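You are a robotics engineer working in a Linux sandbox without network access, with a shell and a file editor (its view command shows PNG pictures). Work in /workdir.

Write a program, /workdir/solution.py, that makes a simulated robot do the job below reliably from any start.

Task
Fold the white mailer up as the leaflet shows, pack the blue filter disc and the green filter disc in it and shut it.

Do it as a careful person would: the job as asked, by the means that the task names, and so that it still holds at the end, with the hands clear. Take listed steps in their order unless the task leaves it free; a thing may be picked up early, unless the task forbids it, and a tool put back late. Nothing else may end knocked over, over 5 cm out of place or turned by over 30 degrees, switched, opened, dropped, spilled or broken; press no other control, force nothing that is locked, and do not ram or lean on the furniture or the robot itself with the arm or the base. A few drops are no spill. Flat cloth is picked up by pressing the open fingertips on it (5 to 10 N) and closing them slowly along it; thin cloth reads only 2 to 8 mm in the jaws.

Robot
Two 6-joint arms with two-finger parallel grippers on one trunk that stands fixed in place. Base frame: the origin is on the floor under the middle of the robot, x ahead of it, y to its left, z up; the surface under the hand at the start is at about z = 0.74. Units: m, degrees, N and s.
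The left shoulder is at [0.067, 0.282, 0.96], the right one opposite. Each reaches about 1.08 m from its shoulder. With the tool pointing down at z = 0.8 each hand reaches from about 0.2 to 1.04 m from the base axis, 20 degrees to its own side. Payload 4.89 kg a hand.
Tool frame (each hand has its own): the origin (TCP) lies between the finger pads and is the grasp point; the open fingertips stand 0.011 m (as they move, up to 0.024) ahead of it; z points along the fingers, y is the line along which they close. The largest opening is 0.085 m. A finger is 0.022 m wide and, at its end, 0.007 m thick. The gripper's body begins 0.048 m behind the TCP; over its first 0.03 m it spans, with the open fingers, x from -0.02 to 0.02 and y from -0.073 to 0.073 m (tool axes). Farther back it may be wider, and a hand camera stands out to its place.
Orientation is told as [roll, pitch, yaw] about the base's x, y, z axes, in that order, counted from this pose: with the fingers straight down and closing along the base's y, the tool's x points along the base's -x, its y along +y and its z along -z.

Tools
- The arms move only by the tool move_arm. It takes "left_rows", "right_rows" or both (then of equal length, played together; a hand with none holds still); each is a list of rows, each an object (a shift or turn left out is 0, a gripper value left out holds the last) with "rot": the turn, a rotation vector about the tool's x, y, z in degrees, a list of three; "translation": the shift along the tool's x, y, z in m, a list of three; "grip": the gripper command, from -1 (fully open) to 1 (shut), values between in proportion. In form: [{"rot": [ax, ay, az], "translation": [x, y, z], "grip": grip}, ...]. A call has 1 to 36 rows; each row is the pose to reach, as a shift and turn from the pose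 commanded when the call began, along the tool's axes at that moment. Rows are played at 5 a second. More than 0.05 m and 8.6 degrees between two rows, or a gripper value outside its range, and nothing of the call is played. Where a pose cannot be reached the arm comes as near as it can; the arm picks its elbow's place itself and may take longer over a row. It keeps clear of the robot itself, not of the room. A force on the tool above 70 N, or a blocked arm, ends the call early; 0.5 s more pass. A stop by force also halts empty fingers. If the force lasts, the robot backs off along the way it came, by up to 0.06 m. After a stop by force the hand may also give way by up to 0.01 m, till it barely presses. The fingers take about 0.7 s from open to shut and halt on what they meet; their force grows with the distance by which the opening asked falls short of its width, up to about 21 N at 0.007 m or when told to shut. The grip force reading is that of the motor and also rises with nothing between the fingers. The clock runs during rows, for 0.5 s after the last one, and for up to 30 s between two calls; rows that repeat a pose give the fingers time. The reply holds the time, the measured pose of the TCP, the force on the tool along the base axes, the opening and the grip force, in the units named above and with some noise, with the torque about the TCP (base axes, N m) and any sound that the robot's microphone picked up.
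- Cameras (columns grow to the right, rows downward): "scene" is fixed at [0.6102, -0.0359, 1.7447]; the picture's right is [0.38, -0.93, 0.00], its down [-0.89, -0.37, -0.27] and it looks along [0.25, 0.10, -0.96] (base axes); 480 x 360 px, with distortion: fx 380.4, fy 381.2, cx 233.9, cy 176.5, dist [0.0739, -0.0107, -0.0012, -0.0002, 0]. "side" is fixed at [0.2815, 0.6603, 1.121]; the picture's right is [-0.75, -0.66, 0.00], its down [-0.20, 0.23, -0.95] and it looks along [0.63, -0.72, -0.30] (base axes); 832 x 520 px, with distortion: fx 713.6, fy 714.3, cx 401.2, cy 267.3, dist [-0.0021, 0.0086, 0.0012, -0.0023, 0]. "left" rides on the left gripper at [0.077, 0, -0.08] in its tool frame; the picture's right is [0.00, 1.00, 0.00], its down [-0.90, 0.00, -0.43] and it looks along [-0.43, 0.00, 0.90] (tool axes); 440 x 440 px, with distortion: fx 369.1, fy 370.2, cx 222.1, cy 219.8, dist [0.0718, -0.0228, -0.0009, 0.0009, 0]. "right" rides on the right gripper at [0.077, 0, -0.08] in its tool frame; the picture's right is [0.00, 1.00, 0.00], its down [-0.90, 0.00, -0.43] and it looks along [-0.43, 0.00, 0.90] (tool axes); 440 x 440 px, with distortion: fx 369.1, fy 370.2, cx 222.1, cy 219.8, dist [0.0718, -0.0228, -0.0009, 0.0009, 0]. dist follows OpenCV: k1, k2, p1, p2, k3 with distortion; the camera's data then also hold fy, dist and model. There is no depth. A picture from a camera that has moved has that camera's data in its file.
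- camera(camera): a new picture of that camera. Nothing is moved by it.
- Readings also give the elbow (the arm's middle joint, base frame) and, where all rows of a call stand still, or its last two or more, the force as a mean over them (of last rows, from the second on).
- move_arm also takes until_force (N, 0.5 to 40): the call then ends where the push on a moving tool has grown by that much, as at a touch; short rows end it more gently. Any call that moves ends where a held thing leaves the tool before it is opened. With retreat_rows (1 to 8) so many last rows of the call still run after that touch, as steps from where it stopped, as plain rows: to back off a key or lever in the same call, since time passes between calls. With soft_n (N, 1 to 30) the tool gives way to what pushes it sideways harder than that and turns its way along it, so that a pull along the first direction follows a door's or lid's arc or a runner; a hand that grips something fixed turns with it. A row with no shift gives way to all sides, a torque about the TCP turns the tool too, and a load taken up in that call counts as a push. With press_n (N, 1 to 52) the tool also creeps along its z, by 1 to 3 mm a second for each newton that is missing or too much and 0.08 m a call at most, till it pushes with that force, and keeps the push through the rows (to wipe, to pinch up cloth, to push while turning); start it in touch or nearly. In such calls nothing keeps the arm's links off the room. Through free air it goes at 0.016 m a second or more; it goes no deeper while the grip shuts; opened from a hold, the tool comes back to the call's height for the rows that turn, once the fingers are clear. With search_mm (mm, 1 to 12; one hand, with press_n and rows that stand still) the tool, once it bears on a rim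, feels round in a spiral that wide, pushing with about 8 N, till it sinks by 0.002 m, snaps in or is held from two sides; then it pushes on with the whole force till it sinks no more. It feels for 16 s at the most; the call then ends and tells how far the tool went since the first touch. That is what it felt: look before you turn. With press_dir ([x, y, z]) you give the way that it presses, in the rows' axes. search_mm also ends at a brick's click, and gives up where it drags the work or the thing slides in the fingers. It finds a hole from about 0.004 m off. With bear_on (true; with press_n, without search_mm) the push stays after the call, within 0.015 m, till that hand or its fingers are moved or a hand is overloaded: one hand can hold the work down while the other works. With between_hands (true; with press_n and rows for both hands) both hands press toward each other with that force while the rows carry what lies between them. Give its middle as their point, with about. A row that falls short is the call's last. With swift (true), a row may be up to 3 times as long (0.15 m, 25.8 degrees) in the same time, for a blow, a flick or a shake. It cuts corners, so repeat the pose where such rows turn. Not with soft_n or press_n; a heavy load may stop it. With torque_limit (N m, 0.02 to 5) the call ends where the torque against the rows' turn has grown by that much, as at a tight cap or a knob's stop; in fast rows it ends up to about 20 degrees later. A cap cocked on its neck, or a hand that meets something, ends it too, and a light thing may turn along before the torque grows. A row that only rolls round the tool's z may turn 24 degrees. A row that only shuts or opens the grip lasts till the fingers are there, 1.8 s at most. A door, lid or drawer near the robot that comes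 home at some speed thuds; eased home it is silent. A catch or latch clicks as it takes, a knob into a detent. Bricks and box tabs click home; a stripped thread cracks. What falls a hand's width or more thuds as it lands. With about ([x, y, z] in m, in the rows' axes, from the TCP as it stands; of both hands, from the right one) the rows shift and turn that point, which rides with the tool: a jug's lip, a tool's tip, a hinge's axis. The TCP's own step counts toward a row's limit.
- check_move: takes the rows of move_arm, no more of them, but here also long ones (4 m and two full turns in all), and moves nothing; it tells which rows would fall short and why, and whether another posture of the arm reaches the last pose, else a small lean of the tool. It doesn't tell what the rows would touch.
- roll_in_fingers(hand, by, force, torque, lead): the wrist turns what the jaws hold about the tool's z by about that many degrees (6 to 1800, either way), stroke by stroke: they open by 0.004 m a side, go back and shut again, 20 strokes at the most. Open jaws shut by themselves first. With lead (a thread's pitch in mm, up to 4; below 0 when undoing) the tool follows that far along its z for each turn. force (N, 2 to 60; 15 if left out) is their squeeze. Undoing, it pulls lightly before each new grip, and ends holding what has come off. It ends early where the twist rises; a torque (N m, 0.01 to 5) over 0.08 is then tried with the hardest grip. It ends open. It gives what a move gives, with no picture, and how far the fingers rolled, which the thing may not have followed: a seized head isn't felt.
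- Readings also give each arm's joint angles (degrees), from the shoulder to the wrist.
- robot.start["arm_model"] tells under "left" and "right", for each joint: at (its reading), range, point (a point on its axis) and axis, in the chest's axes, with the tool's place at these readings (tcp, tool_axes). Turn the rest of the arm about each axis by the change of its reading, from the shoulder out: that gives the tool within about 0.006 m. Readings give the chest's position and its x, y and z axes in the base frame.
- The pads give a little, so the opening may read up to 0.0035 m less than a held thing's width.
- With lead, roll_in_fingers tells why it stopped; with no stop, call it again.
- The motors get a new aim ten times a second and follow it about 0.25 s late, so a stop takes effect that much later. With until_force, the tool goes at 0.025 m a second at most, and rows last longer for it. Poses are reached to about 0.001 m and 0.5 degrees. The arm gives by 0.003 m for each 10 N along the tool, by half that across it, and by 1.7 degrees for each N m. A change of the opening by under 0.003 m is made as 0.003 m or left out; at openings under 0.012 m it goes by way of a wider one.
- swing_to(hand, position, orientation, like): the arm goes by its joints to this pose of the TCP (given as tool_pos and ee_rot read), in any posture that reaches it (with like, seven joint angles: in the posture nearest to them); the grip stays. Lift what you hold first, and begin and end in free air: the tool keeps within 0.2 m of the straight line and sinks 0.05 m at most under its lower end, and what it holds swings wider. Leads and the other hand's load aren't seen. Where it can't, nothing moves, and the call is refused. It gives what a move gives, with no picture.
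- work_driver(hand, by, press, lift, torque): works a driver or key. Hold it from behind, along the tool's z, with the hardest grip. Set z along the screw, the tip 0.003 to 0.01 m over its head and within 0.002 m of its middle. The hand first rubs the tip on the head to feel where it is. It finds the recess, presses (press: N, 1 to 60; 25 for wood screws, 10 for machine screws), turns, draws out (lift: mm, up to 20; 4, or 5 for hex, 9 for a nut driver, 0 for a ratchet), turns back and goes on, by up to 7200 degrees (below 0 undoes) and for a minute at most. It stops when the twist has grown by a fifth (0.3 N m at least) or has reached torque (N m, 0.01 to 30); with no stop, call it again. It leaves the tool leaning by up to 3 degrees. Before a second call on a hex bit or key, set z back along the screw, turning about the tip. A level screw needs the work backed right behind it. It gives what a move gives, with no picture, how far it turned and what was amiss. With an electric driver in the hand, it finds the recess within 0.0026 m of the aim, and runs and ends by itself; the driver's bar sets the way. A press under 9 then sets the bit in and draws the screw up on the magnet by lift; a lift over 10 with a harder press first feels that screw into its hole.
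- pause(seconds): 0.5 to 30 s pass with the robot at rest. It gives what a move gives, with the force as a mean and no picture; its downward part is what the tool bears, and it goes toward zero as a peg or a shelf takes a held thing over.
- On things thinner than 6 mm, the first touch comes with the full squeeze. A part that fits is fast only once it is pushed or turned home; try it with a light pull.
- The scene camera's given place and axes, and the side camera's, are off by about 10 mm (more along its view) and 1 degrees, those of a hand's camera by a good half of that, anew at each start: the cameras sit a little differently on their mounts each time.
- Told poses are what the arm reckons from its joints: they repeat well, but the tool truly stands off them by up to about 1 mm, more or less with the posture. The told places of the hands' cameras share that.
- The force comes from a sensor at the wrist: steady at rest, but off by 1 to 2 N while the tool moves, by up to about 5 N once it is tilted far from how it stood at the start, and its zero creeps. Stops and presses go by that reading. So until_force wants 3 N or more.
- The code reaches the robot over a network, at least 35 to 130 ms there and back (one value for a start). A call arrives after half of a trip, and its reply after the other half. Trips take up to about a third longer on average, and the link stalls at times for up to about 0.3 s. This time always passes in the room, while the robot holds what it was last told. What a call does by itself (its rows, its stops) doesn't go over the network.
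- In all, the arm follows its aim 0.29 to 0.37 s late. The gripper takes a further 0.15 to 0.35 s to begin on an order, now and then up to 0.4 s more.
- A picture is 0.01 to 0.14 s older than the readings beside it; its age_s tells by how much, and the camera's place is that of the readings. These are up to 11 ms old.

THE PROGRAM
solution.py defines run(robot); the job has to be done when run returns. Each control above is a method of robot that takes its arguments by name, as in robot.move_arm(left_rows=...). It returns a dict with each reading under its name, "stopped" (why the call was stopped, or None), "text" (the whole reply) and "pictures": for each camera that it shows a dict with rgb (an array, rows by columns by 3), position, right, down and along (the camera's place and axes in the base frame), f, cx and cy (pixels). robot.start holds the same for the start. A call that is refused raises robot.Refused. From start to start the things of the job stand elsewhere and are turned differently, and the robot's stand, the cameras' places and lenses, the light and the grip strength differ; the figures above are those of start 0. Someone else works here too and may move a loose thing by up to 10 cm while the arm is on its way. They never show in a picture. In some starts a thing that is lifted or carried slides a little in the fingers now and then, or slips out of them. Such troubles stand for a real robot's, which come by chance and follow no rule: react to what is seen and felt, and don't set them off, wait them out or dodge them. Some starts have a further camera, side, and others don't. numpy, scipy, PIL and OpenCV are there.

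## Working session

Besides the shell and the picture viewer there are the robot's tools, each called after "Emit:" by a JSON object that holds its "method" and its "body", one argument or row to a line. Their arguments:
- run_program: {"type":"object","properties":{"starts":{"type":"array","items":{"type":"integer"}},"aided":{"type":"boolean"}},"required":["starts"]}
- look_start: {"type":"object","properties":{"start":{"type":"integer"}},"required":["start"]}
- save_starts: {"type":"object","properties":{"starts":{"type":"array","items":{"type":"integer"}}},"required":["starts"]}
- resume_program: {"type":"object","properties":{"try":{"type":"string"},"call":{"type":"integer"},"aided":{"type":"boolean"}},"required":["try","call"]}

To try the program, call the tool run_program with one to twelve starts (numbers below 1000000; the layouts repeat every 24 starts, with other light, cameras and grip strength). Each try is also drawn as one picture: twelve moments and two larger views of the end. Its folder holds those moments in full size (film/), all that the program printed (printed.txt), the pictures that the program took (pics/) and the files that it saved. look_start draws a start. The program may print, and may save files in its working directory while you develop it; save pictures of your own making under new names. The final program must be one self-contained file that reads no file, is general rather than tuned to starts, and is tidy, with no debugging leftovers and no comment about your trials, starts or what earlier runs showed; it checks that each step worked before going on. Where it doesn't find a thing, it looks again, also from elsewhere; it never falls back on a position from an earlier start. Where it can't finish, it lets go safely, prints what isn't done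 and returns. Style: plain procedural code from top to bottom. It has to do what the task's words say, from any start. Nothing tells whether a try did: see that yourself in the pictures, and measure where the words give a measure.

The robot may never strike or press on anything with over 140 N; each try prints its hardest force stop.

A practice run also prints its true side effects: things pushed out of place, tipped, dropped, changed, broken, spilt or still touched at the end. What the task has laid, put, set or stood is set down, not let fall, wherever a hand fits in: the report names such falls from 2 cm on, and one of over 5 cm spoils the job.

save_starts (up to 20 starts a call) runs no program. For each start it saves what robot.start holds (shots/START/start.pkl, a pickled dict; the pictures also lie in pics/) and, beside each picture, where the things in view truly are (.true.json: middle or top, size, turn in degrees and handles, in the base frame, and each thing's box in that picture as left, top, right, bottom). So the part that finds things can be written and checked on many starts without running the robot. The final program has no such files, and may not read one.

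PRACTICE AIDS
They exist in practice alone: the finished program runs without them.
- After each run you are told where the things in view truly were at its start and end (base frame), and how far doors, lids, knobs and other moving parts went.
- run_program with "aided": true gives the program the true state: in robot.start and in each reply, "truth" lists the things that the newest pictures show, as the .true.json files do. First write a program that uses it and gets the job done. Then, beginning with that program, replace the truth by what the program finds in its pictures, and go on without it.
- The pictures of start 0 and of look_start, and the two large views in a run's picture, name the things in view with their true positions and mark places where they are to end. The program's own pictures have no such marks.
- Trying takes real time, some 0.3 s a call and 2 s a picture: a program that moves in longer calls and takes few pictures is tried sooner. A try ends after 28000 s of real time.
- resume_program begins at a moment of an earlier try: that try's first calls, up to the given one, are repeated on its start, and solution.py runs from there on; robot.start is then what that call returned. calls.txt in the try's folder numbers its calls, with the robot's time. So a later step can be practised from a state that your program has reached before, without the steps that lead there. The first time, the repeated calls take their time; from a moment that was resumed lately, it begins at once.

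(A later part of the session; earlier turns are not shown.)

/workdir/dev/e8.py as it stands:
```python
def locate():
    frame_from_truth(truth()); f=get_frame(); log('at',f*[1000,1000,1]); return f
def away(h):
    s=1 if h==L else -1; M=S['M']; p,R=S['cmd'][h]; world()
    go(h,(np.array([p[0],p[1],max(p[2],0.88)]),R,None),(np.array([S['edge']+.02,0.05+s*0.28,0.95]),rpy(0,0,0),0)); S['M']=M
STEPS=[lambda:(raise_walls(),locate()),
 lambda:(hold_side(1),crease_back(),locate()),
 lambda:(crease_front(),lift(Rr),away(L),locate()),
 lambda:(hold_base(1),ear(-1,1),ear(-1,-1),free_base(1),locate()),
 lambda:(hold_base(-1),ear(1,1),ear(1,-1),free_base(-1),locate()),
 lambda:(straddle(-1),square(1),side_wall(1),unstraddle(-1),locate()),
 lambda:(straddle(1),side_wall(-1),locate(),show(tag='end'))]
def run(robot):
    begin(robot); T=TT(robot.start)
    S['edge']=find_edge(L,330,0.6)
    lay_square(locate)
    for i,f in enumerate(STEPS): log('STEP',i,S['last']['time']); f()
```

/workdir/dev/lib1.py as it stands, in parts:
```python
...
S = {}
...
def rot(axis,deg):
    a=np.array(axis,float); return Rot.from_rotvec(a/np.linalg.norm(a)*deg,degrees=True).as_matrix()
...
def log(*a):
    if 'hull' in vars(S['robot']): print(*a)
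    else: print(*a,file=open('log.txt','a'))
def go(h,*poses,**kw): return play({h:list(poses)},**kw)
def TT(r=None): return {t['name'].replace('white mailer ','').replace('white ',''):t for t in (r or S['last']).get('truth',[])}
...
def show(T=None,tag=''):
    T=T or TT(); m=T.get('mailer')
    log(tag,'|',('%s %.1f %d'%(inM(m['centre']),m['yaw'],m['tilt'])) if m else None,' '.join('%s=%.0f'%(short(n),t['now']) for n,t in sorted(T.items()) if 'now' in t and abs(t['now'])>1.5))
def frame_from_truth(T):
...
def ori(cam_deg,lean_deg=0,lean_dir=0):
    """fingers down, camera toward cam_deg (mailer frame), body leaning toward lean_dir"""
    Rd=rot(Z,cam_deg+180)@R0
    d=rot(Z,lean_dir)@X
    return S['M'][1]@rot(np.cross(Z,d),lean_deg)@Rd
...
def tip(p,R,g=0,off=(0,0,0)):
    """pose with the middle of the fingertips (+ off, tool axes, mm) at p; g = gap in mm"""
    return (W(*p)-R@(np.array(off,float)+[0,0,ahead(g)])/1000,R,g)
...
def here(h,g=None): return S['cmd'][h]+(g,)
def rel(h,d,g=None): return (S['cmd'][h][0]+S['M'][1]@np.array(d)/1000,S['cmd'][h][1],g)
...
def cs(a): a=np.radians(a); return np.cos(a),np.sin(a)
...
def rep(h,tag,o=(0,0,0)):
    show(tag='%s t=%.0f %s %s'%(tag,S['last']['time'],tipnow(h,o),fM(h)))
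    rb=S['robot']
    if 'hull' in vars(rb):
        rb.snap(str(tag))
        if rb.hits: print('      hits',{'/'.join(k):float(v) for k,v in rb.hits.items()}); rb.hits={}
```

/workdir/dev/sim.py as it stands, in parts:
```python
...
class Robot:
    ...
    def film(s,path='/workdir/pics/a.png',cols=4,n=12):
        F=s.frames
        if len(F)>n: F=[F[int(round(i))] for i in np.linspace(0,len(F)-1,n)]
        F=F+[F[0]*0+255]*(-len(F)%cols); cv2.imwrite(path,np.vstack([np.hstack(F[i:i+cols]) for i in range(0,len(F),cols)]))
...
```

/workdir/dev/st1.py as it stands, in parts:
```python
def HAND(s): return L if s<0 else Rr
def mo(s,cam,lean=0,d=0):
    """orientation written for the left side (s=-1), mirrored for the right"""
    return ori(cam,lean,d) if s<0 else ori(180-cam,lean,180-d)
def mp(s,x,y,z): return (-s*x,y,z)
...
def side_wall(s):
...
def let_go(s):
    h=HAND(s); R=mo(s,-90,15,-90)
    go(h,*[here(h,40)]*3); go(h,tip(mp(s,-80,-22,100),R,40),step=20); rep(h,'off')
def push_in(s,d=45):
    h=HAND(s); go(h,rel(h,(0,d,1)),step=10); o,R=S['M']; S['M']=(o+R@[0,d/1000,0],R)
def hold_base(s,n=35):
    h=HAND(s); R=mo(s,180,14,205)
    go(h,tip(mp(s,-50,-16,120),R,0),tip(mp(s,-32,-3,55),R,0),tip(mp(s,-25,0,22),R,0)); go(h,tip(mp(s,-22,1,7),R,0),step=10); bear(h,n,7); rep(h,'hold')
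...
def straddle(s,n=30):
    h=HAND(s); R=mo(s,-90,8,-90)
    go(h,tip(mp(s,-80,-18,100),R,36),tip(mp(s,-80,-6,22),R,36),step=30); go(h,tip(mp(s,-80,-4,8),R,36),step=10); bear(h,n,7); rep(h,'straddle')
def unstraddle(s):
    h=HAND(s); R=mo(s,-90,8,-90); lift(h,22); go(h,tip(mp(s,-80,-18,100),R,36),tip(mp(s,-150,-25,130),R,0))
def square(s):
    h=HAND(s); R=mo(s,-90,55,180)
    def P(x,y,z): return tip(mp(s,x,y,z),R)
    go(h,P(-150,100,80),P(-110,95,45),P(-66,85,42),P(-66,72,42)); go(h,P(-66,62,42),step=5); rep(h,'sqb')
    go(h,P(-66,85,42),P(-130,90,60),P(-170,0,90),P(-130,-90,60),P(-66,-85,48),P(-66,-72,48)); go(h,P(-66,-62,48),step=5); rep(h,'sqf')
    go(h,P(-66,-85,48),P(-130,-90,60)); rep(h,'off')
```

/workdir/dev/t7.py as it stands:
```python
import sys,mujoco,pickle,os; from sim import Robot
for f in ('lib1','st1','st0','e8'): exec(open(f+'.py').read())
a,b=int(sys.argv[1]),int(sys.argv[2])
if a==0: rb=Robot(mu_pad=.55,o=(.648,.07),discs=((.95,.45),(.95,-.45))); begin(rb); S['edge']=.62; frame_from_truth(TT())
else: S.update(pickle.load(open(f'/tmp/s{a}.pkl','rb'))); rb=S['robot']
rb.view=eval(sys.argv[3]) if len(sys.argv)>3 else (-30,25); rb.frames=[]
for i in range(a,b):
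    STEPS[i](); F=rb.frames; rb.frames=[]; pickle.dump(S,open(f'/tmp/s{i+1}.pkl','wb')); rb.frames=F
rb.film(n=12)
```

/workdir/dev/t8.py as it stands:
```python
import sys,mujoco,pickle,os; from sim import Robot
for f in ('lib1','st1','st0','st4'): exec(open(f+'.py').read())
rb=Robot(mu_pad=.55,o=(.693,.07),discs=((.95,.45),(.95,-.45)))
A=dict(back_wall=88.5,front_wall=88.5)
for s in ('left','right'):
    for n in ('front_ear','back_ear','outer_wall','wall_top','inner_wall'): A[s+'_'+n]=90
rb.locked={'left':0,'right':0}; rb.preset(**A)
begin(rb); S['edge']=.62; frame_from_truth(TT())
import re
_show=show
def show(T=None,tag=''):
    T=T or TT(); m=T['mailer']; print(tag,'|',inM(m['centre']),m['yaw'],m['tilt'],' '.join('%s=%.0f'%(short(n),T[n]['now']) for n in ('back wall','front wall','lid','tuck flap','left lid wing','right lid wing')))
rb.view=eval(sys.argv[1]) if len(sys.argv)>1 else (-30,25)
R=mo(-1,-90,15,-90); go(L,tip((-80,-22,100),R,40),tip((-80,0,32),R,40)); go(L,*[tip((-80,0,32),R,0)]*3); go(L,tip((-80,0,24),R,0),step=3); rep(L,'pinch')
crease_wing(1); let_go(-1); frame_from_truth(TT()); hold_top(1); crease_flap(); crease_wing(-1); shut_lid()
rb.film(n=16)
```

```bash
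cd /workdir/dev; cat > st4.py <<'E'
HINGE=(51.5,64.5)
def lid_pt(phi,s,t=0):
    c,n=cs(phi); return np.array([HINGE[0]-s*n+t*c,HINGE[1]+s*c+t*n])
def flap_pt(phi,th,b,t=0):
    c,n=cs(phi+th); return lid_pt(phi,99.6)+[-b*n+t*c,b*c+t*n]
def pinch_side(s):
    h=HAND(s); R=mo(s,-90,45,-90)
    go(h,tip(mp(s,-170,-70,140),mo(s,-90,30,-90),40),tip(mp(s,-80,-45,95),R,40)); go(h,tip(mp(s,-80,-12,55),R,40),tip(mp(s,-80,8,32),R,40),step=20)
    go(h,*[tip(mp(s,-80,8,33),R,0)]*2); go(h,rel(h,(0,0,-3))); rep(h,'pinch'); log(S['last'][h+'_gripper_width'])
def unpinch_side(s):
    h=HAND(s); R=mo(s,-90,45,-90)
    go(h,*[here(h,40)]*2); go(h,tip(mp(s,-80,-12,55),R,40),tip(mp(s,-80,-45,95),R,40),tip(mp(s,-190,-70,140),mo(s,-90,30,-90),40),step=25)
def crease_flap(top=128):
    def P(th,x,g): return tip((x,*(flap_pt(-3,th,40)+[0,-(x+45)*0.27])),ori(0,75,180)@rot(Z,th),g)
    go(L,tip((-190,20,210),ori(-45,45,180),50),P(0,-130,50)); go(L,P(0,-45,50),step=20); rep(L,'at')
    go(L,*[P(0,-45,10)]*2); rep(L,'pinch'); log(S['last']['left_gripper_width'])
    go(L,*[P(a,-45,10) for a in list(range(0,top+1,8))+[top]*3]); rep(L,'bent')
    go(L,*[P(a,-45,10) for a in range(top,63,-8)]); go(L,*[P(64,-45,40)]*2); go(L,P(64,-140,40),step=25); rep(L,'off')
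def crease_wing(s):
    h=HAND(s); R=mo(s,0,65,180); d=np.sign((R.T@S['M'][1]@Y)[1])
    def P(x,y,g=64,z=116): return tip(mp(s,x,y,z),R,g,(0,-d*g/2,0))
    go(h,tip(mp(s,-190,40,150),mo(s,-45,50,180),64),P(-170,85,z=140),P(-112,80)); rep(h,'behind')
    go(h,P(-112,45),P(-106,25),P(-92,14),step=10); rep(h,'60')
    go(h,P(-72,12),P(-54,18),P(-43,24),step=10); rep(h,'135')
    go(h,P(-43,26,40),P(-43,32,28),P(-43,39,19),*[P(-43,45,11)]*5); rep(h,'hem'); log(S['last'][h+'_gripper_width'])
    go(h,P(-43,34,30),P(-46,22,50),P(-60,14),P(-80,12),P(-140,12),step=12); go(h,P(-190,12,z=150)); rep(h,'off')
def on_lid(phi,s,g,lean,x=-10):
    """the rear fingertip on the lid's outer face, s from its hinge"""
    p=lid_pt(phi,s,1.5)-np.array(cs(lean))*max(g,6)/2
    return tip((x,*p),ori(180,lean,-90),g)
def grip_lid(f=12):
    go(L,tip((-170,10,240),ori(-90,30,180),50),tip((-110,50,240),ori(180,15,150),50),on_lid(-20,140,50,-28)); go(L,on_lid(-20,90,50,-28),step=15); rep(L,'behind')
    go(L,on_lid(f,86,50,-28),step=8); rep(L,'roof')
    go(L,on_lid(f,84,44,-10),on_lid(f,80,38,f),step=8); rep(L,'folded')
    go(L,*[on_lid(f,s,g,f) for s,g in ((77,30),(74,22),(72,14),(72,0),(72,0),(72,0),(72,0))]); rep(L,'hem'); log(S['last']['left_gripper_width'])
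def shut_lid(f=64):
    go(L,*[on_lid(a,72,0,a) for a in range(16,f+1,6)]); rep(L,'down')
    go(L,on_lid(f,72,16,f-8),on_lid(f,72,24,f-16),on_lid(f+1,70,34,f-28),on_lid(f+2,68,46,f-44),on_lid(f+4,68,66,0),step=8); rep(L,'rel')
    for a in (74,80,85,89,92):
        go(L,on_lid(a,72,66,0),step=8); rep(L,a)
    go(L,rel(L,(0,0,30)),step=8); go(L,rel(L,(-50,0,50))); rep(L,'off')
E
python3 - <<'E'
s=open('t8.py').read()
a=s.index('crease_wing(1)'); s=s[:a]+"crease_wing(1); let_go(-1); frame_from_truth(TT()); pinch_side(1); crease_flap(); crease_wing(-1); rb.frames=[]; grip_lid(); unpinch_side(1); shut_lid()\nrb.film(n=12)\n"
s=s.replace('o=(.693,.07)','o=(.68,.13)')
open('t8.py','w').write(s)
E
time python3 t8.py "(-60,15)" | cut -c1-170
```

```text
pinch t=4 [-79.9  -0.6  31.1] [ 0.6  1.8 18.4] | [ 0.  -0.2  1.6] -90.0 0 BW=88 FW=88 L=-0 TF=-0 LLW=-0 RLW=0
behind t=8 [112. 112. 116.] [-0. -0. -0.] | [ 0.  -0.4  1.5] -90.0 0 BW=88 FW=88 L=-0 TF=-0 LLW=-0 RLW=-0
60 t=10 [ 92.8  46.3 116. ] [ 2.4  1.6 -0.6] | [ 0.5 -1.7  3.2] -90.7 1 BW=92 FW=88 L=7 TF=-0 LLW=0 RLW=60
135 t=12 [ 42.7  55.7 116.2] [ 1.3 -0.3  0.3] | [ 0.1 -0.4  2.4] -89.9 1 BW=85 FW=88 L=-3 TF=0 LLW=0 RLW=130
hem t=14 [ 42.6  50.5 115.8] [ 0.3 -0.2 -0. ] | [ 0.1 -0.4  1.6] -90.0 0 BW=87 FW=88 L=2 TF=-0 LLW=0 RLW=166
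0.011837598043613104
off t=17 [190.  44. 150.] [0. 0. 0.] | [ 0.  -0.2  1.6] -89.9 0 BW=83 FW=88 L=-1 TF=-0 LLW=-0 RLW=91
off t=20 [-80. -22. 100.] [ 0. -0.  0.] | [ 0.  -0.2  1.6] -89.9 0 BW=83 FW=88 L=-1 TF=-0 LLW=-0 RLW=91
pinch t=26 [80.   7.5 32.3] [-0.2  1.1  8.1] | [ 0.1 -0.4  1.6] -90.0 0 BW=83 FW=88 L=-1 TF=-0 LLW=-0 RLW=91
0.009423766493229223
at t=31 [-45.   58.8 203.9] [ 0.  0. -0.] | [ 0.1 -0.6  1.6] -90.0 0 BW=83 FW=88 L=-1 TF=0 LLW=-0 RLW=91
pinch t=32 [-45.   58.8 203.9] [-0.  0.  0.] | [ 0.1 -0.6  1.6] -90.0 0 BW=86 FW=88 L=1 TF=0 LLW=-0 RLW=91
0.010032181565413167
bent t=37 [-45.1  23.8 141.6] [ 0.1 -0.8  2.6] | [-0.1  0.4  1.6] -90.3 0 BW=84 FW=88 L=9 TF=119 LLW=-7 RLW=91
      hits {'left_lid_wing/leftcpla': 0.8}
off t=41 [-140.    21.7  209. ] [-0. -0.  0.] | [-0.1 -0.1  1.6] -90.0 0 BW=86 FW=88 L=2 TF=62 LLW=-1 RLW=91
      hits {'left_lid_wing/leftcpla': 0.9, 'front_wall/rightinna': 0.1}
behind t=44 [-112.  112.  116.] [ 0. -0. -0.] | [-0.1 -0.1  1.6] -89.9 0 BW=86 FW=88 L=2 TF=62 LLW=-1 RLW=91
      hits {'front_wall/rightinna': 0.1}
60 t=46 [-92.9  46.4 116. ] [-2.5  2.  -0.7] | [-0.2 -1.1  4. ] -89.2 2 BW=92 FW=88 L=8 TF=62 LLW=58 RLW=91
      hits {'front_wall/rightinna': 0.1}
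135 t=48 [-42.6  55.6 116.2] [-0.9 -0.3  0.3] | [ 0.1 -0.   2.3] -90.2 0 BW=84 FW=88 L=-2 TF=62 LLW=129 RLW=91
      hits {'front_wall/rightinna': 1.1}
hem t=50 [-42.5  50.5 115.8] [ 0.  -0.2 -0.1] | [-0.2 -0.2  1.7] -89.8 0 BW=87 FW=87 L=2 TF=62 LLW=166 RLW=91
0.011815175541620685
off t=53 [-190.   44.  150.] [-0.  0.  0.] | [-0.1 -0.2  1.6] -90.0 0 BW=83 FW=87 L=-1 TF=62 LLW=91 RLW=91
behind t=60 [-10.   61.7 161.1] [-0.1 -0.2  2.1] | [-0.  -0.2  1.6] -90.0 0 BW=83 FW=87 L=3 TF=77 LLW=90 RLW=91
      hits {'left/JOINT3': 10.0}
roof t=61 [-10.   13.1 160. ] [0.  0.5 0.6] | [-0.1 -0.2  1.8] -89.9 0 BW=92 FW=87 L=10 TF=68 LLW=90 RLW=91
folded t=63 [-10.   17.1 140.5] [-0.2 -1.5  4. ] | [-0.1 -0.2  1.6] -89.9 0 BW=92 FW=87 L=14 TF=121 LLW=90 RLW=91
hem t=65 [ -9.9  35.3 133.7] [ 0.2 -0.9  1.7] | [-0.2  0.2  1.6] -90.0 0 BW=90 FW=87 L=12 TF=173 LLW=90 RLW=91
0.0063693307378700865
down t=70 [-10.1 -13.2  94.2] [-0.1  0.6  1.5] | [-0.3  2.4  1.8] -90.0 0 BW=92 FW=87 L=63 TF=173 LLW=90 RLW=91
rel t=72 [-10.1 -42.5  97.3] [-0.7  6.3 15.5] | [-0.5 -1.6  1.5] -89.8 0 BW=92 FW=82 L=59 TF=97 LLW=90 RLW=91
74 t=73 [-10.2 -47.8  96. ] [-1.2 10.4 26.3] | [-0.7 -6.   1.5] -89.6 0 BW=92 FW=82 L=59 TF=96 LLW=90 RLW=91
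80 t=74 [-10.3 -48.9  94.5] [-1.8 13.1 40.5] | [-0.8 -6.6  1.5] -89.6 0 BW=92 FW=82 L=59 TF=96 LLW=90 RLW=91
85 t=74 [-10.5 -49.5  93.1] [-2.6 13.1 52.7] | [-0.9 -7.   1.4] -89.7 0 BW=92 FW=81 L=59 TF=95 LLW=90 RLW=91
89 t=75 [-10.6 -49.5  88.1] [-3.  14.2 51.8] | [-1.1 -7.3  1.4] -89.7 0 BW=87 FW=81 L=65 TF=89 LLW=90 RLW=91
92 t=76 [-10.7 -49.9  81.4] [-4.2 13.1 45.3] | [-1.2 -8.2  1.5] -89.8 0 BW=82 FW=81 L=71 TF=82 LLW=90 RLW=91
off t=78 [-60.  -53.6 143.2] [-0.  0.  0.] | [-16.  -29.5   1.6] -89.1 0 BW=92 FW=82 L=34 TF=95 LLW=90 RLW=91
real	0m13.417s
user	0m13.424s
sys	0m0.098s
```

```bash
cd /workdir/dev; python3 - <<'E'
s=open('st4.py').read()
a=s.index('def shut_lid')
s=s[:a]+'''def shut_lid():
    go(L,*[on_lid(a,72,0,a) for a in range(18,73,6)]); rep(L,'down')
    go(L,*[here(L,16)]*2); rep(L,'16'); go(L,on_lid(73,77,16,52),step=8); rep(L,'52')
    go(L,*[here(L,30)]*2); rep(L,'30'); go(L,on_lid(74,79,30,35),on_lid(76,82,30,0),step=8); rep(L,'rel')
    go(L,*[here(L,50)]*2)
    for a in (80,85,89,92):
        go(L,on_lid(a,76,50,0),step=8); rep(L,a)
    go(L,rel(L,(0,0,30)),step=8); go(L,rel(L,(-50,0,50))); rep(L,'off')
'''
s=s.replace("on_lid(-20,140,50,-28)); go(L,on_lid(-20,90,50,-28),step=15)","on_lid(-18,125,50,-15)); go(L,on_lid(-18,90,50,-22),step=15)")
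open('st4.py','w').write(s)
E
time python3 t8.py "(-60,15)" | cut -c1-170 | tail -22
```

```text
60 t=46 [-92.9  46.4 116. ] [-2.5  2.  -0.7] | [-0.2 -1.1  4. ] -89.2 2 BW=92 FW=88 L=8 TF=62 LLW=58 RLW=91
      hits {'front_wall/rightinna': 0.1}
135 t=48 [-42.6  55.6 116.2] [-0.9 -0.3  0.3] | [ 0.1 -0.   2.3] -90.2 0 BW=84 FW=88 L=-2 TF=62 LLW=129 RLW=91
      hits {'front_wall/rightinna': 1.1}
hem t=50 [-42.5  50.5 115.8] [ 0.  -0.2 -0.1] | [-0.2 -0.2  1.7] -89.8 0 BW=87 FW=87 L=2 TF=62 LLW=166 RLW=91
0.011815175541620685
off t=53 [-190.   44.  150.] [-0.  0.  0.] | [-0.1 -0.2  1.6] -90.0 0 BW=83 FW=87 L=-1 TF=62 LLW=91 RLW=91
behind t=59 [-10.   57.6 159.9] [-0.1 -0.3  2.3] | [-0.1 -0.2  1.6] -90.0 0 BW=83 FW=87 L=3 TF=86 LLW=90 RLW=91
roof t=61 [-10.   13.2 160. ] [-0.1  0.6  0.6] | [-0.1 -0.3  1.7] -89.9 0 BW=92 FW=87 L=9 TF=69 LLW=90 RLW=91
folded t=63 [-10.   17.  140.4] [-0.1 -1.5  4. ] | [-0.2 -0.2  1.6] -89.8 0 BW=92 FW=87 L=14 TF=121 LLW=90 RLW=91
hem t=64 [ -9.9  35.3 133.7] [ 0.2 -1.   1.6] | [-0.2  0.2  1.6] -90.0 0 BW=90 FW=87 L=12 TF=173 LLW=90 RLW=91
0.006370479496455494
down t=70 [-10.1 -16.7  84.8] [-0.1  0.7  1.6] | [-0.4  2.3  1.8] -90.0 0 BW=92 FW=87 L=71 TF=173 LLW=90 RLW=91
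16 t=71 [-10.  -16.8  84.6] [ 0.1 -0.1  0.9] | [-0.3  9.2  3.8] -90.0 2 BW=92 FW=87 L=68 TF=151 LLW=90 RLW=91
52 t=72 [-10.1 -26.4  82.4] [-0.1  0.8  1.8] | [-0.3  8.8  6.8] -90.0 6 BW=92 FW=87 L=72 TF=144 LLW=90 RLW=91
30 t=73 [-10.  -27.1  82.7] [-0.1  0.4  1.2] | [-0.4  9.3  2.1] -90.0 1 BW=92 FW=87 L=68 TF=110 LLW=90 RLW=91
rel t=75 [-10.  -42.6  86. ] [-0.1  0.5  1.3] | [-0.4  9.   6. ] -90.0 5 BW=92 FW=85 L=75 TF=99 LLW=90 RLW=91
80 t=76 [-10.  -48.1  79.4] [-0.1  0.7  1.6] | [-0.4  9.1  4. ] -90.0 3 BW=92 FW=83 L=79 TF=96 LLW=90 RLW=91
85 t=77 [-10.  -49.1  72.6] [-0.2  0.7  1.7] | [-0.4  9.   4.3] -90.0 3 BW=92 FW=83 L=84 TF=95 LLW=90 RLW=91
89 t=77 [-10.  -49.4  67.3] [-0.   0.9  1.7] | [-0.4  9.1  3.2] -90.0 2 BW=92 FW=83 L=88 TF=95 LLW=90 RLW=91
92 t=78 [-10.  -49.6  63.3] [0.1 0.6 1.7] | [-0.4  9.1  1.6] -90.0 0 BW=92 FW=83 L=90 TF=95 LLW=90 RLW=91
off t=80 [-60.  -49.7 142.7] [-0.  0.  0.] | [-0.6  8.8  1.6] -90.0 0 BW=92 FW=83 L=46 TF=95 LLW=90 RLW=91
real	0m13.328s
user	0m13.484s
sys	0m0.045s
```

View /workdir/pics/a.png

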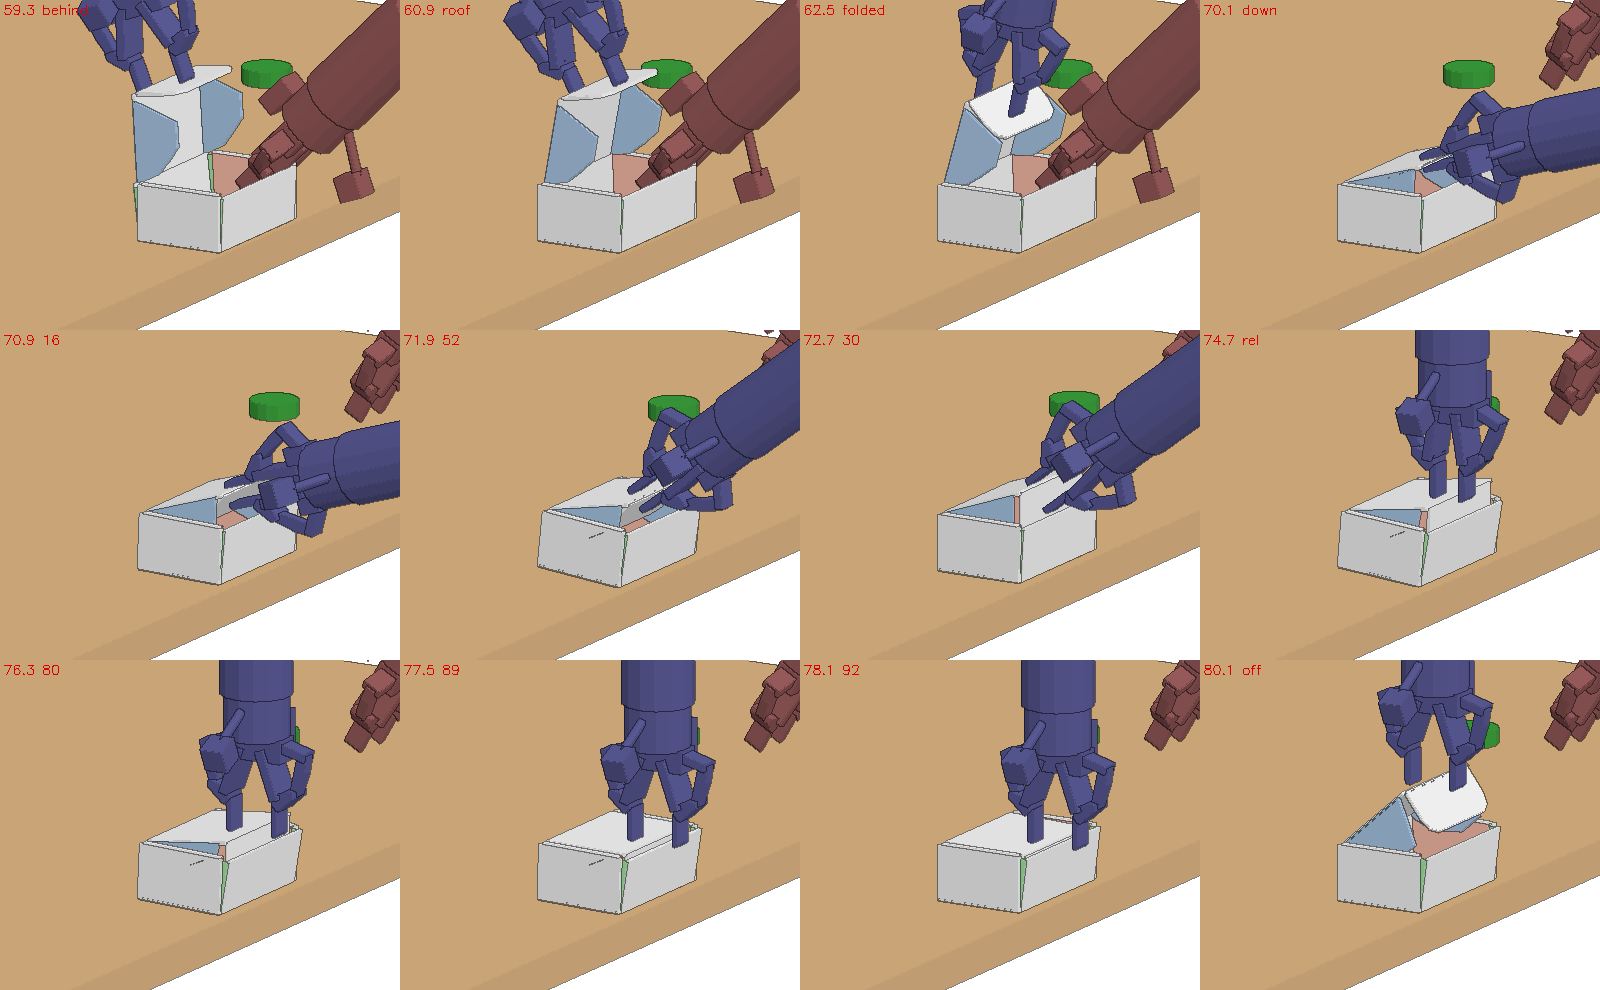

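```bash
cd /workdir/dev; python3 - <<'E'
s=open('st1.py').read()
a=s.index('def push_in'); b=s.index('def hold_base')
s=s[:a]+'''def push_in(s,d=(-50,34,0)):
    h=HAND(s); go(h,rel(h,np.add(d,(0,0,0.5))),step=10); o,R=S['M']; S['M']=(o+R@d/1000,R)
    go(h,rel(h,(0,0,-3))); rep(h,'pushed')
'''+s[b:]
open('st1.py','w').write(s)
s=open('e8.py').read()
a=s.index(' lambda:(straddle(-1)'); b=s.index('def run')
s=s[:a]+''' lambda:(straddle(-1),square(1),side_wall(1),let_go(1),unstraddle(-1),locate()),
 lambda:(straddle(1),side_wall(-1),unstraddle(1),push_in(-1),locate()),
 lambda:(crease_wing(1),let_go(-1),locate()),
 lambda:(pinch_side(1),crease_flap(),crease_wing(-1),locate()),
 lambda:(grip_lid(),unpinch_side(1),shut_lid(),locate(),show(tag='end'),log(S.get('heard')))]
'''+s[b:]
open('e8.py','w').write(s)
s=open('t7.py').read()
s=s.replace("('lib1','st1','st0','e8')","('lib1','st1','st0','st4','e8')"); open('t7.py','w').write(s)
E
time python3 t7.py 0 10 | cut -c1-170 | grep -v "^ *hits" | awk 'NR%3==0' | tail -45; cat lib1.py st1.py st0.py st4.py e8.py > ../solution.py
```

```text
let t=7 [ 25.  -82.   13.6] [ 0. -0.  0.] | [ 0.  -1.1  7.5] -90.0 12 FW=-2
off t=15 [-130.   199.8  109.9] [-0. -0.  0.] | [ 0.1 -1.2  1.6] -90.4 0 BW=31 FW=-2 TF=2
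off t=24 [-110.  -109.5  130. ] [-0.  0.  0.] | [ 0.3 -0.2  1.6] -91.2 0 BW=30 FW=41 TF=2
under t=34 [-45.  229.8  59.5] [ 0.  0. -0.] | [0.4 0.  1.6] -91.2 0 BW=30 FW=41
press t=42 [-30.    1.4  19.5] [ 0.1 -0.5  4.6] | [ 0.5 -3.3  1.6] -90.2 0 BW=165 FW=38 LBE=-37 RBE=-37
at [644.4  69.2 -90.2]
press t=54 [45.1  5.2 24.7] [ 0.8 -2.1  4.2] | [-0.1  2.3  1.5] -90.8 0 BW=87 FW=164 LBE=-10 LFE=-36 RBE=-9 RFE=-36
at [646.7  69.5 -90.8]
160 t=71 [-49.2  31.7  11.3] [-0.3 -1.4  1.1] | [ 0.4 -0.2  1.5] -90.8 0 BW=80 FW=87 LBE=164 LFE=-9 RBE=-9 RFE=-9
160 t=79 [-49.2 -31.7  11.3] [-0.4  1.2  0.9] | [ 0.5 -0.2  1.6] -90.8 0 BW=85 FW=81 LBE=85 LFE=164 RBE=-9 RFE=-9
hold t=90 [-22.7   0.7   5.5] [ 3.9  1.7 35. ] | [-0.2 -0.   1.5] -90.8 0 BW=86 FW=81 LBE=85 LFE=85 RBE=-9 RFE=-9
off t=99 [159.7  10.2  89.7] [ 0. -0.  0.] | [-0.5  0.1  1.6] -90.7 0 BW=81 FW=81 LBE=85 LFE=85 RBE=85 RFE=-9
off t=108 [159.8 -10.2  89.8] [0. 0. 0.] | [-0.5  0.1  1.5] -90.7 0 BW=86 FW=80 LBE=85 LFE=85 RBE=85 RFE=86
sqb t=119 [66.1 62.3 42.1] [ 0.5  1.9 -0. ] | [ 0.5 -1.9  1.6] -91.7 0 BW=91 FW=80 LBE=85 LFE=85 L=4 RBE=85 RFE=85 RLW=10
under t=127 [231.  -34.7 -24. ] [-0.  0. -0.] | [ 0.3 -0.3  1.6] -90.7 0 BW=83 FW=89 LBE=85 LFE=85 RBE=85 RFE=85
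45 t=132 [ 90.9 -14.2 100.6] [ 1.  -0.3  2.1] | [0.1 0.7 1.6] -90.0 0 BW=82 FW=87 LBE=85 LFE=85 RBE=90 RFE=90 RIW=20 ROW=90 RWT=34
140 t=135 [79.   0.2 35.8] [-0.7 -0.4  1.9] | [0.2 0.7 1.6] -90.0 0 BW=82 FW=87 LBE=85 LFE=85 RBE=90 RFE=90 RIW=47 ROW=89 RWT=89
drag t=140 [80.6 -0.6 20.4] [ 3.7  0.8 17.4] | [0.6 0.1 1.5] -90.5 0 BW=83 FW=87 LBE=85 LFE=85 RBE=90 RFE=90 RIW=90 ROW=90 RWT=91
off t=143 [ 80. -22. 100.] [-0. -0.  0.] | [ 0.7 -0.   1.6] -90.6 0 BW=83 FW=87 LBE=85 LFE=85 RBE=90 RFE=90 RIW=90 ROW=90 RWT=90
under t=152 [-231.   -39.7  -24. ] [-0.  0. -0.] | [-0.5 -1.2  1.5] -90.0 0 BW=83 FW=87 LBE=85 LFE=85 RBE=90 RFE=90 RIW=90 ROW=90 RWT=90
45 t=157 [-91.  -14.2 100.6] [-1.  -0.2  2.1] | [-0.3 -0.6  1.5] -90.5 0 BW=83 FW=86 LBE=90 LFE=90 LIW=20 LOW=90 LWT=33 RBE=90 RFE=90 RIW=90 ROW=90 RWT=90
140 t=160 [-79.    0.1  35.8] [ 1.  -0.2  1.8] | [-0.3 -0.5  1.5] -90.5 0 BW=83 FW=86 LBE=89 LFE=89 LIW=45 LOW=88 LWT=90 RBE=90 RFE=90 RIW=90 ROW=90 RWT=90
drag t=165 [-80.4  -0.6  20.1] [-2.   0.4 17.2] | [-0.5 -1.   1.5] -90.3 0 BW=83 FW=86 LBE=90 LFE=90 LIW=90 LOW=90 LWT=91 RBE=90 RFE=90 RIW=90 ROW=90 RWT=90
pushed t=170 [-80.3  -0.7  19.7] [0.1 0.2 6.3] | [-0.1 -1.2  1.6] -90.4 0 BW=83 FW=86 LBE=90 LFE=90 LIW=90 LOW=90 LWT=90 RBE=90 RFE=90 RIW=90 ROW=90 RWT=90
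60 t=176 [ 92.9  46.5 116. ] [ 2.5  2.4 -1. ] | [-0.2 -1.8  3. ] -91.3 1 BW=92 FW=86 LBE=90 LFE=90 LIW=90 LOW=90 LWT=90 L=8 RBE=90 RFE=90 RIW=90 RLW=58 ROW=90 RWT=91
0.01180739626472913
at [679.9 118.8 -90.4]
at t=197 [-45.   58.8 203.9] [ 0.  0. -0.] | [ 0.1 -0.6  1.6] -90.5 0 BW=83 FW=86 LBE=90 LFE=90 LIW=90 LOW=90 LWT=90 RBE=90 RFE=90 RIW=90 RLW=91 ROW=90 RWT=90
bent t=202 [-45.1  23.8 141.6] [ 0.2 -0.9  2.5] | [-0.1  0.4  1.6] -90.7 0 BW=83 FW=86 LBE=90 LFE=90 LIW=90 LLW=-6 LOW=90 LWT=90 L=10 RBE=90 RFE=90 RIW=90 RLW=91 ROW=90 R
60 t=212 [-92.9  46.4 116.1] [-2.6  2.1 -0.6] | [-0.2 -1.   4.1] -89.6 2 BW=92 FW=86 LBE=90 LFE=90 LIW=90 LLW=57 LOW=90 LWT=91 L=8 RBE=90 RFE=90 RIW=90 RLW=91 ROW=90 RWT=
0.011814933145992683
behind t=225 [-10.   57.6 159.8] [-0.1 -0.3  2.3] | [0.1 0.  1.6] -90.4 0 BW=83 FW=86 LBE=90 LFE=90 LIW=90 LLW=91 LOW=90 LWT=90 L=3 RBE=90 RFE=90 RIW=90 RLW=90 ROW=90 RWT
hem t=230 [ -9.9  35.3 133.8] [ 0.2 -0.9  1.8] | [-0.1  0.4  1.6] -90.5 0 BW=90 FW=86 LBE=90 LFE=90 LIW=90 LLW=90 LOW=90 LWT=90 L=12 RBE=90 RFE=90 RIW=90 RLW=90 ROW=90 RW
16 t=237 [-10.  -16.8  84.5] [ 0.1 -0.1  0.9] | [-0.3  9.2  3.7] -90.5 2 BW=92 FW=86 LBE=90 LFE=90 LIW=90 LLW=90 LOW=90 LWT=90 L=68 RBE=90 RFE=90 RIW=90 RLW=90 ROW=90 RWT
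rel t=241 [-10.  -42.6  86. ] [-0.1  0.5  1.2] | [-0.3  8.9  5.5] -90.5 4 BW=92 FW=85 LBE=90 LFE=90 LIW=90 LLW=90 LOW=90 LWT=90 L=75 RBE=90 RFE=90 RIW=90 RLW=90 ROW=90 RW
89 t=243 [-10.  -49.4  67.3] [-0.   0.9  1.7] | [-0.3  9.   3.1] -90.5 2 BW=92 FW=83 LBE=90 LFE=90 LIW=90 LLW=90 LOW=90 LWT=90 L=88 RBE=90 RFE=90 RIW=90 RLW=90 ROW=90 RWT
at [688.4 119.3 -90.5]
real	0m38.167s
user	0m38.269s
sys	0m0.069s
```

Emit:
{"method": "run_program", "body": {
  "starts": [4,22],
  "aided": true
}}

```text
start 4: the program ran to its end; ended at 347 s after 166 calls; force stops 2, the hardest at 79 N; side effects: none; picture: runs/027_start4/film.png
truly, at the start (base frame, m): white mailer middle [0.731, 0.006, 0.741], turned -87.0 degrees; blue filter disc middle [0.762, 0.321, 0.749], turned 98.0 degrees; white mailer inside top [0.735, 0.006, 0.743], turned -87.0 degrees; green filter disc middle [0.957, -0.314, 0.749], turned -62.0 degrees; white mailer left inner wall middle [0.722, 0.19, 0.741], turned to -0.0 degrees (shut 90.0, open 0.0); white mailer left wall top middle [0.724, 0.156, 0.741], turned to -0.0 degrees (shut 90.0, open 0.0); white mailer left front ear middle [0.645, 0.105, 0.741], turned to -0.0 degrees (shut 90.0, open 0.0); white mailer left outer wall middle [0.726, 0.121, 0.741], turned to -0.0 degrees (shut 90.0, open 0.0); white mailer left back ear middle [0.808, 0.113, 0.741], turned to 0.0 degrees (shut 90.0, open 0.0); white mailer right inner wall middle [0.74, -0.177, 0.741], turned to -0.0 degrees (shut 90.0, open 0.0); white mailer right wall top middle [0.739, -0.143, 0.741], turned to -0.0 degrees (shut 90.0, open 0.0); white mailer front wall middle [0.649, 0.002, 0.741], turned to 0.0 degrees (shut 90.0, open 0.0); white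 mailer right front ear middle [0.655, -0.1, 0.741], turned to -0.0 degrees (shut 90.0, open 0.0); white mailer right outer wall middle [0.737, -0.109, 0.741], turned to -0.0 degrees (shut 90.0, open 0.0); white mailer left lid wing middle [0.891, 0.109, 0.741], turned to 0.0 degrees (shut 90.0, open 0.0); white mailer back wall middle [0.814, 0.01, 0.741], turned to -0.0 degrees (shut 90.0, open 0.0)
truly, at the end (base frame, m): white mailer middle [0.669, 0.178, 0.741], turned -76.0 degrees; blue filter disc middle [0.762, 0.321, 0.749], turned 98.0 degrees; white mailer inside top [0.673, 0.179, 0.743], turned -76.0 degrees; green filter disc middle [0.957, -0.314, 0.749], turned -62.0 degrees; white mailer tuck flap middle [0.628, 0.168, 0.838], turned to 102.1 degrees (shut 90.0, open 0.0); white mailer lid middle [0.678, 0.18, 0.834], turned to 50.8 degrees (shut 90.0, open 0.0); white mailer left lid wing middle [0.647, 0.247, 0.816], turned to 90.4 degrees (shut 90.0, open 0.0); white mailer left inner wall middle [0.645, 0.278, 0.807], turned to 72.1 degrees (shut 90.0, open 0.0); white mailer left front ear middle [0.618, 0.249, 0.774], turned to 86.9 degrees (shut 90.0, open 0.0); white mailer front wall middle [0.615, 0.165, 0.772], turned to 81.8 degrees (shut 90.0, open 0.0); white mailer left wall top middle [0.638, 0.304, 0.789], turned to 34.0 degrees (shut 90.0, open 0.0); white mailer left back ear middle [0.677, 0.263, 0.77], turned to 87.8 degrees (shut 90.0, open 0.0); white mailer left outer wall middle [0.644, 0.281, 0.764], turned to 44.0 degrees (shut 90.0, open 0.0); white mailer right lid wing middle [0.701, 0.088, 0.835], turned to -3.0 degrees (shut 90.0, open 0.0); white mailer right inner wall middle [0.713, 0.002, 0.761], turned to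 -3.0 degrees (shut 90.0, open 0.0); white mailer back wall middle [0.718, 0.19, 0.773], turned to 92.7 degrees (shut 90.0, open 0.0)
truly, parts that move: white mailer left inner wall turns from 90 (shut) to 0 (open) degrees: -0 at the start, -0 to 121.4 on the way, 72.1 at the end; white mailer left wall top turns from 90 (shut) to 0 (open) degrees: -0 at the start, -0 to 68.7 on the way, 34 at the end; white mailer left front ear turns from 90 (shut) to 0 (open) degrees: -0 at the start, -78.4 to 166.3 on the way, 86.9 at the end; white mailer left outer wall turns from 90 (shut) to 0 (open) degrees: -0 at the start, -0 to 92.6 on the way, 44 at the end; white mailer left back ear turns from 90 (shut) to 0 (open) degrees: 0 at the start, -76.7 to 164.3 on the way, 87.8 at the end; white mailer right inner wall turns from 90 (shut) to 0 (open) degrees: -0 at the start, -7.4 to 5.4 on the way, -3 at the end; white mailer right wall top turns from 90 (shut) to 0 (open) degrees: -0 at the start, -5.8 to 6.5 on the way, 1.4 at the end; white mailer front wall turns from 90 (shut) to 0 (open) degrees: 0 at the start, -0.8 to 163.2 on the way, 81.8 at the end

start 22: the program ran to its end; ended at 343 s after 165 calls; force stops 0; side effects: none; picture: runs/027_start22/film.png
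truly, at the start (base frame, m): white mailer middle [0.713, -0.091, 0.741], turned -78.0 degrees; blue filter disc middle [0.957, 0.142, 0.749], turned 9.0 degrees; white mailer inside top [0.717, -0.091, 0.743], turned -78.0 degrees; green filter disc middle [0.881, -0.267, 0.749], turned 177.0 degrees; white mailer right inner wall middle [0.75, -0.271, 0.741], turned to -0.0 degrees (shut 90.0, open 0.0); white mailer right front ear middle [0.654, -0.208, 0.741], turned to -0.0 degrees (shut 90.0, open 0.0); white mailer right wall top middle [0.743, -0.238, 0.741], turned to -0.0 degrees (shut 90.0, open 0.0); white mailer right outer wall middle [0.736, -0.204, 0.741], turned to -0.0 degrees (shut 90.0, open 0.0); white mailer right back ear middle [0.814, -0.175, 0.741], turned to 0.0 degrees (shut 90.0, open 0.0); white mailer front wall middle [0.632, -0.108, 0.741], turned to 0.0 degrees (shut 90.0, open 0.0); white mailer left inner wall middle [0.675, 0.088, 0.741], turned to -0.0 degrees (shut 90.0, open 0.0); white mailer back wall middle [0.794, -0.074, 0.741], turned to -0.0 degrees (shut 90.0, open 0.0); white mailer right lid wing middle [0.893, -0.151, 0.741], turned to 0.0 degrees (shut 90.0, open 0.0); white mailer left wall top middle [0.682, 0.055, 0.741], turned to -0.0 degrees (shut 90.0, open 0.0); white mailer left outer wall middle [0.689, 0.021, 0.741], turned to -0.0 degrees (shut 90.0, open 0.0); white mailer left front ear middle [0.612, -0.008, 0.741], turned to -0.0 degrees (shut 90.0, open 0.0)
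truly, at the end (base frame, m): white mailer middle [0.582, 0.105, 0.741], turned -141.0 degrees; blue filter disc middle [0.957, 0.142, 0.749], turned 9.0 degrees; white mailer inside top [0.584, 0.102, 0.743], turned -141.0 degrees; green filter disc middle [0.881, -0.267, 0.749], turned 177.0 degrees; white mailer tuck flap middle [0.557, 0.135, 0.842], turned to 103.1 degrees (shut 90.0, open 0.0); white mailer left lid wing middle [0.663, 0.156, 0.835], turned to 1.3 degrees (shut 90.0, open 0.0); white mailer lid middle [0.589, 0.096, 0.836], turned to 49.8 degrees (shut 90.0, open 0.0); white mailer left front ear middle [0.627, 0.179, 0.772], turned to 86.5 degrees (shut 90.0, open 0.0); white mailer right lid wing middle [0.517, 0.034, 0.839], turned to -9.3 degrees (shut 90.0, open 0.0); white mailer left inner wall middle [0.705, 0.205, 0.808], turned to -0.2 degrees (shut 90.0, open 0.0); white mailer front wall middle [0.549, 0.145, 0.773], turned to 89.5 degrees (shut 90.0, open 0.0); white mailer left wall top middle [0.687, 0.19, 0.784], turned to 8.2 degrees (shut 90.0, open 0.0); white mailer left back ear middle [0.663, 0.134, 0.771], turned to 86.3 degrees (shut 90.0, open 0.0); white mailer left outer wall middle [0.666, 0.173, 0.761], turned to 38.8 degrees (shut 90.0, open 0.0); white mailer right wall top middle [0.52, 0.054, 0.804], turned to 94.9 degrees (shut 90.0, open 0.0); white mailer back wall middle [0.614, 0.065, 0.773], turned to 91.2 degrees (shut 90.0, open 0.0)
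truly, parts that move: white mailer right inner wall turns from 90 (shut) to 0 (open) degrees: -0 at the start, -0 to 110 on the way, 84.4 at the end; white mailer right front ear turns from 90 (shut) to 0 (open) degrees: -0 at the start, -78.8 to 164.7 on the way, 89.4 at the end; white mailer right wall top turns from 90 (shut) to 0 (open) degrees: -0 at the start, -1.1 to 99 on the way, 94.9 at the end; white mailer right outer wall turns from 90 (shut) to 0 (open) degrees: -0 at the start, -0.6 to 90.4 on the way, 89.6 at the end; white mailer right back ear turns from 90 (shut) to 0 (open) degrees: 0 at the start, -76.1 to 164.5 on the way, 89.5 at the end; white mailer front wall turns from 90 (shut) to 0 (open) degrees: 0 at the start, -0.8 to 163.3 on the way, 89.5 at the end; white mailer left inner wall turns from 90 (shut) to 0 (open) degrees: -0 at the start, -0.2 to 13.9 on the way, -0.2 at the end; white mailer back wall turns from 90 (shut) to 0 (open) degrees: -0 at the start, -1.1 to 161.7 on the way, 91.2 at the end
```

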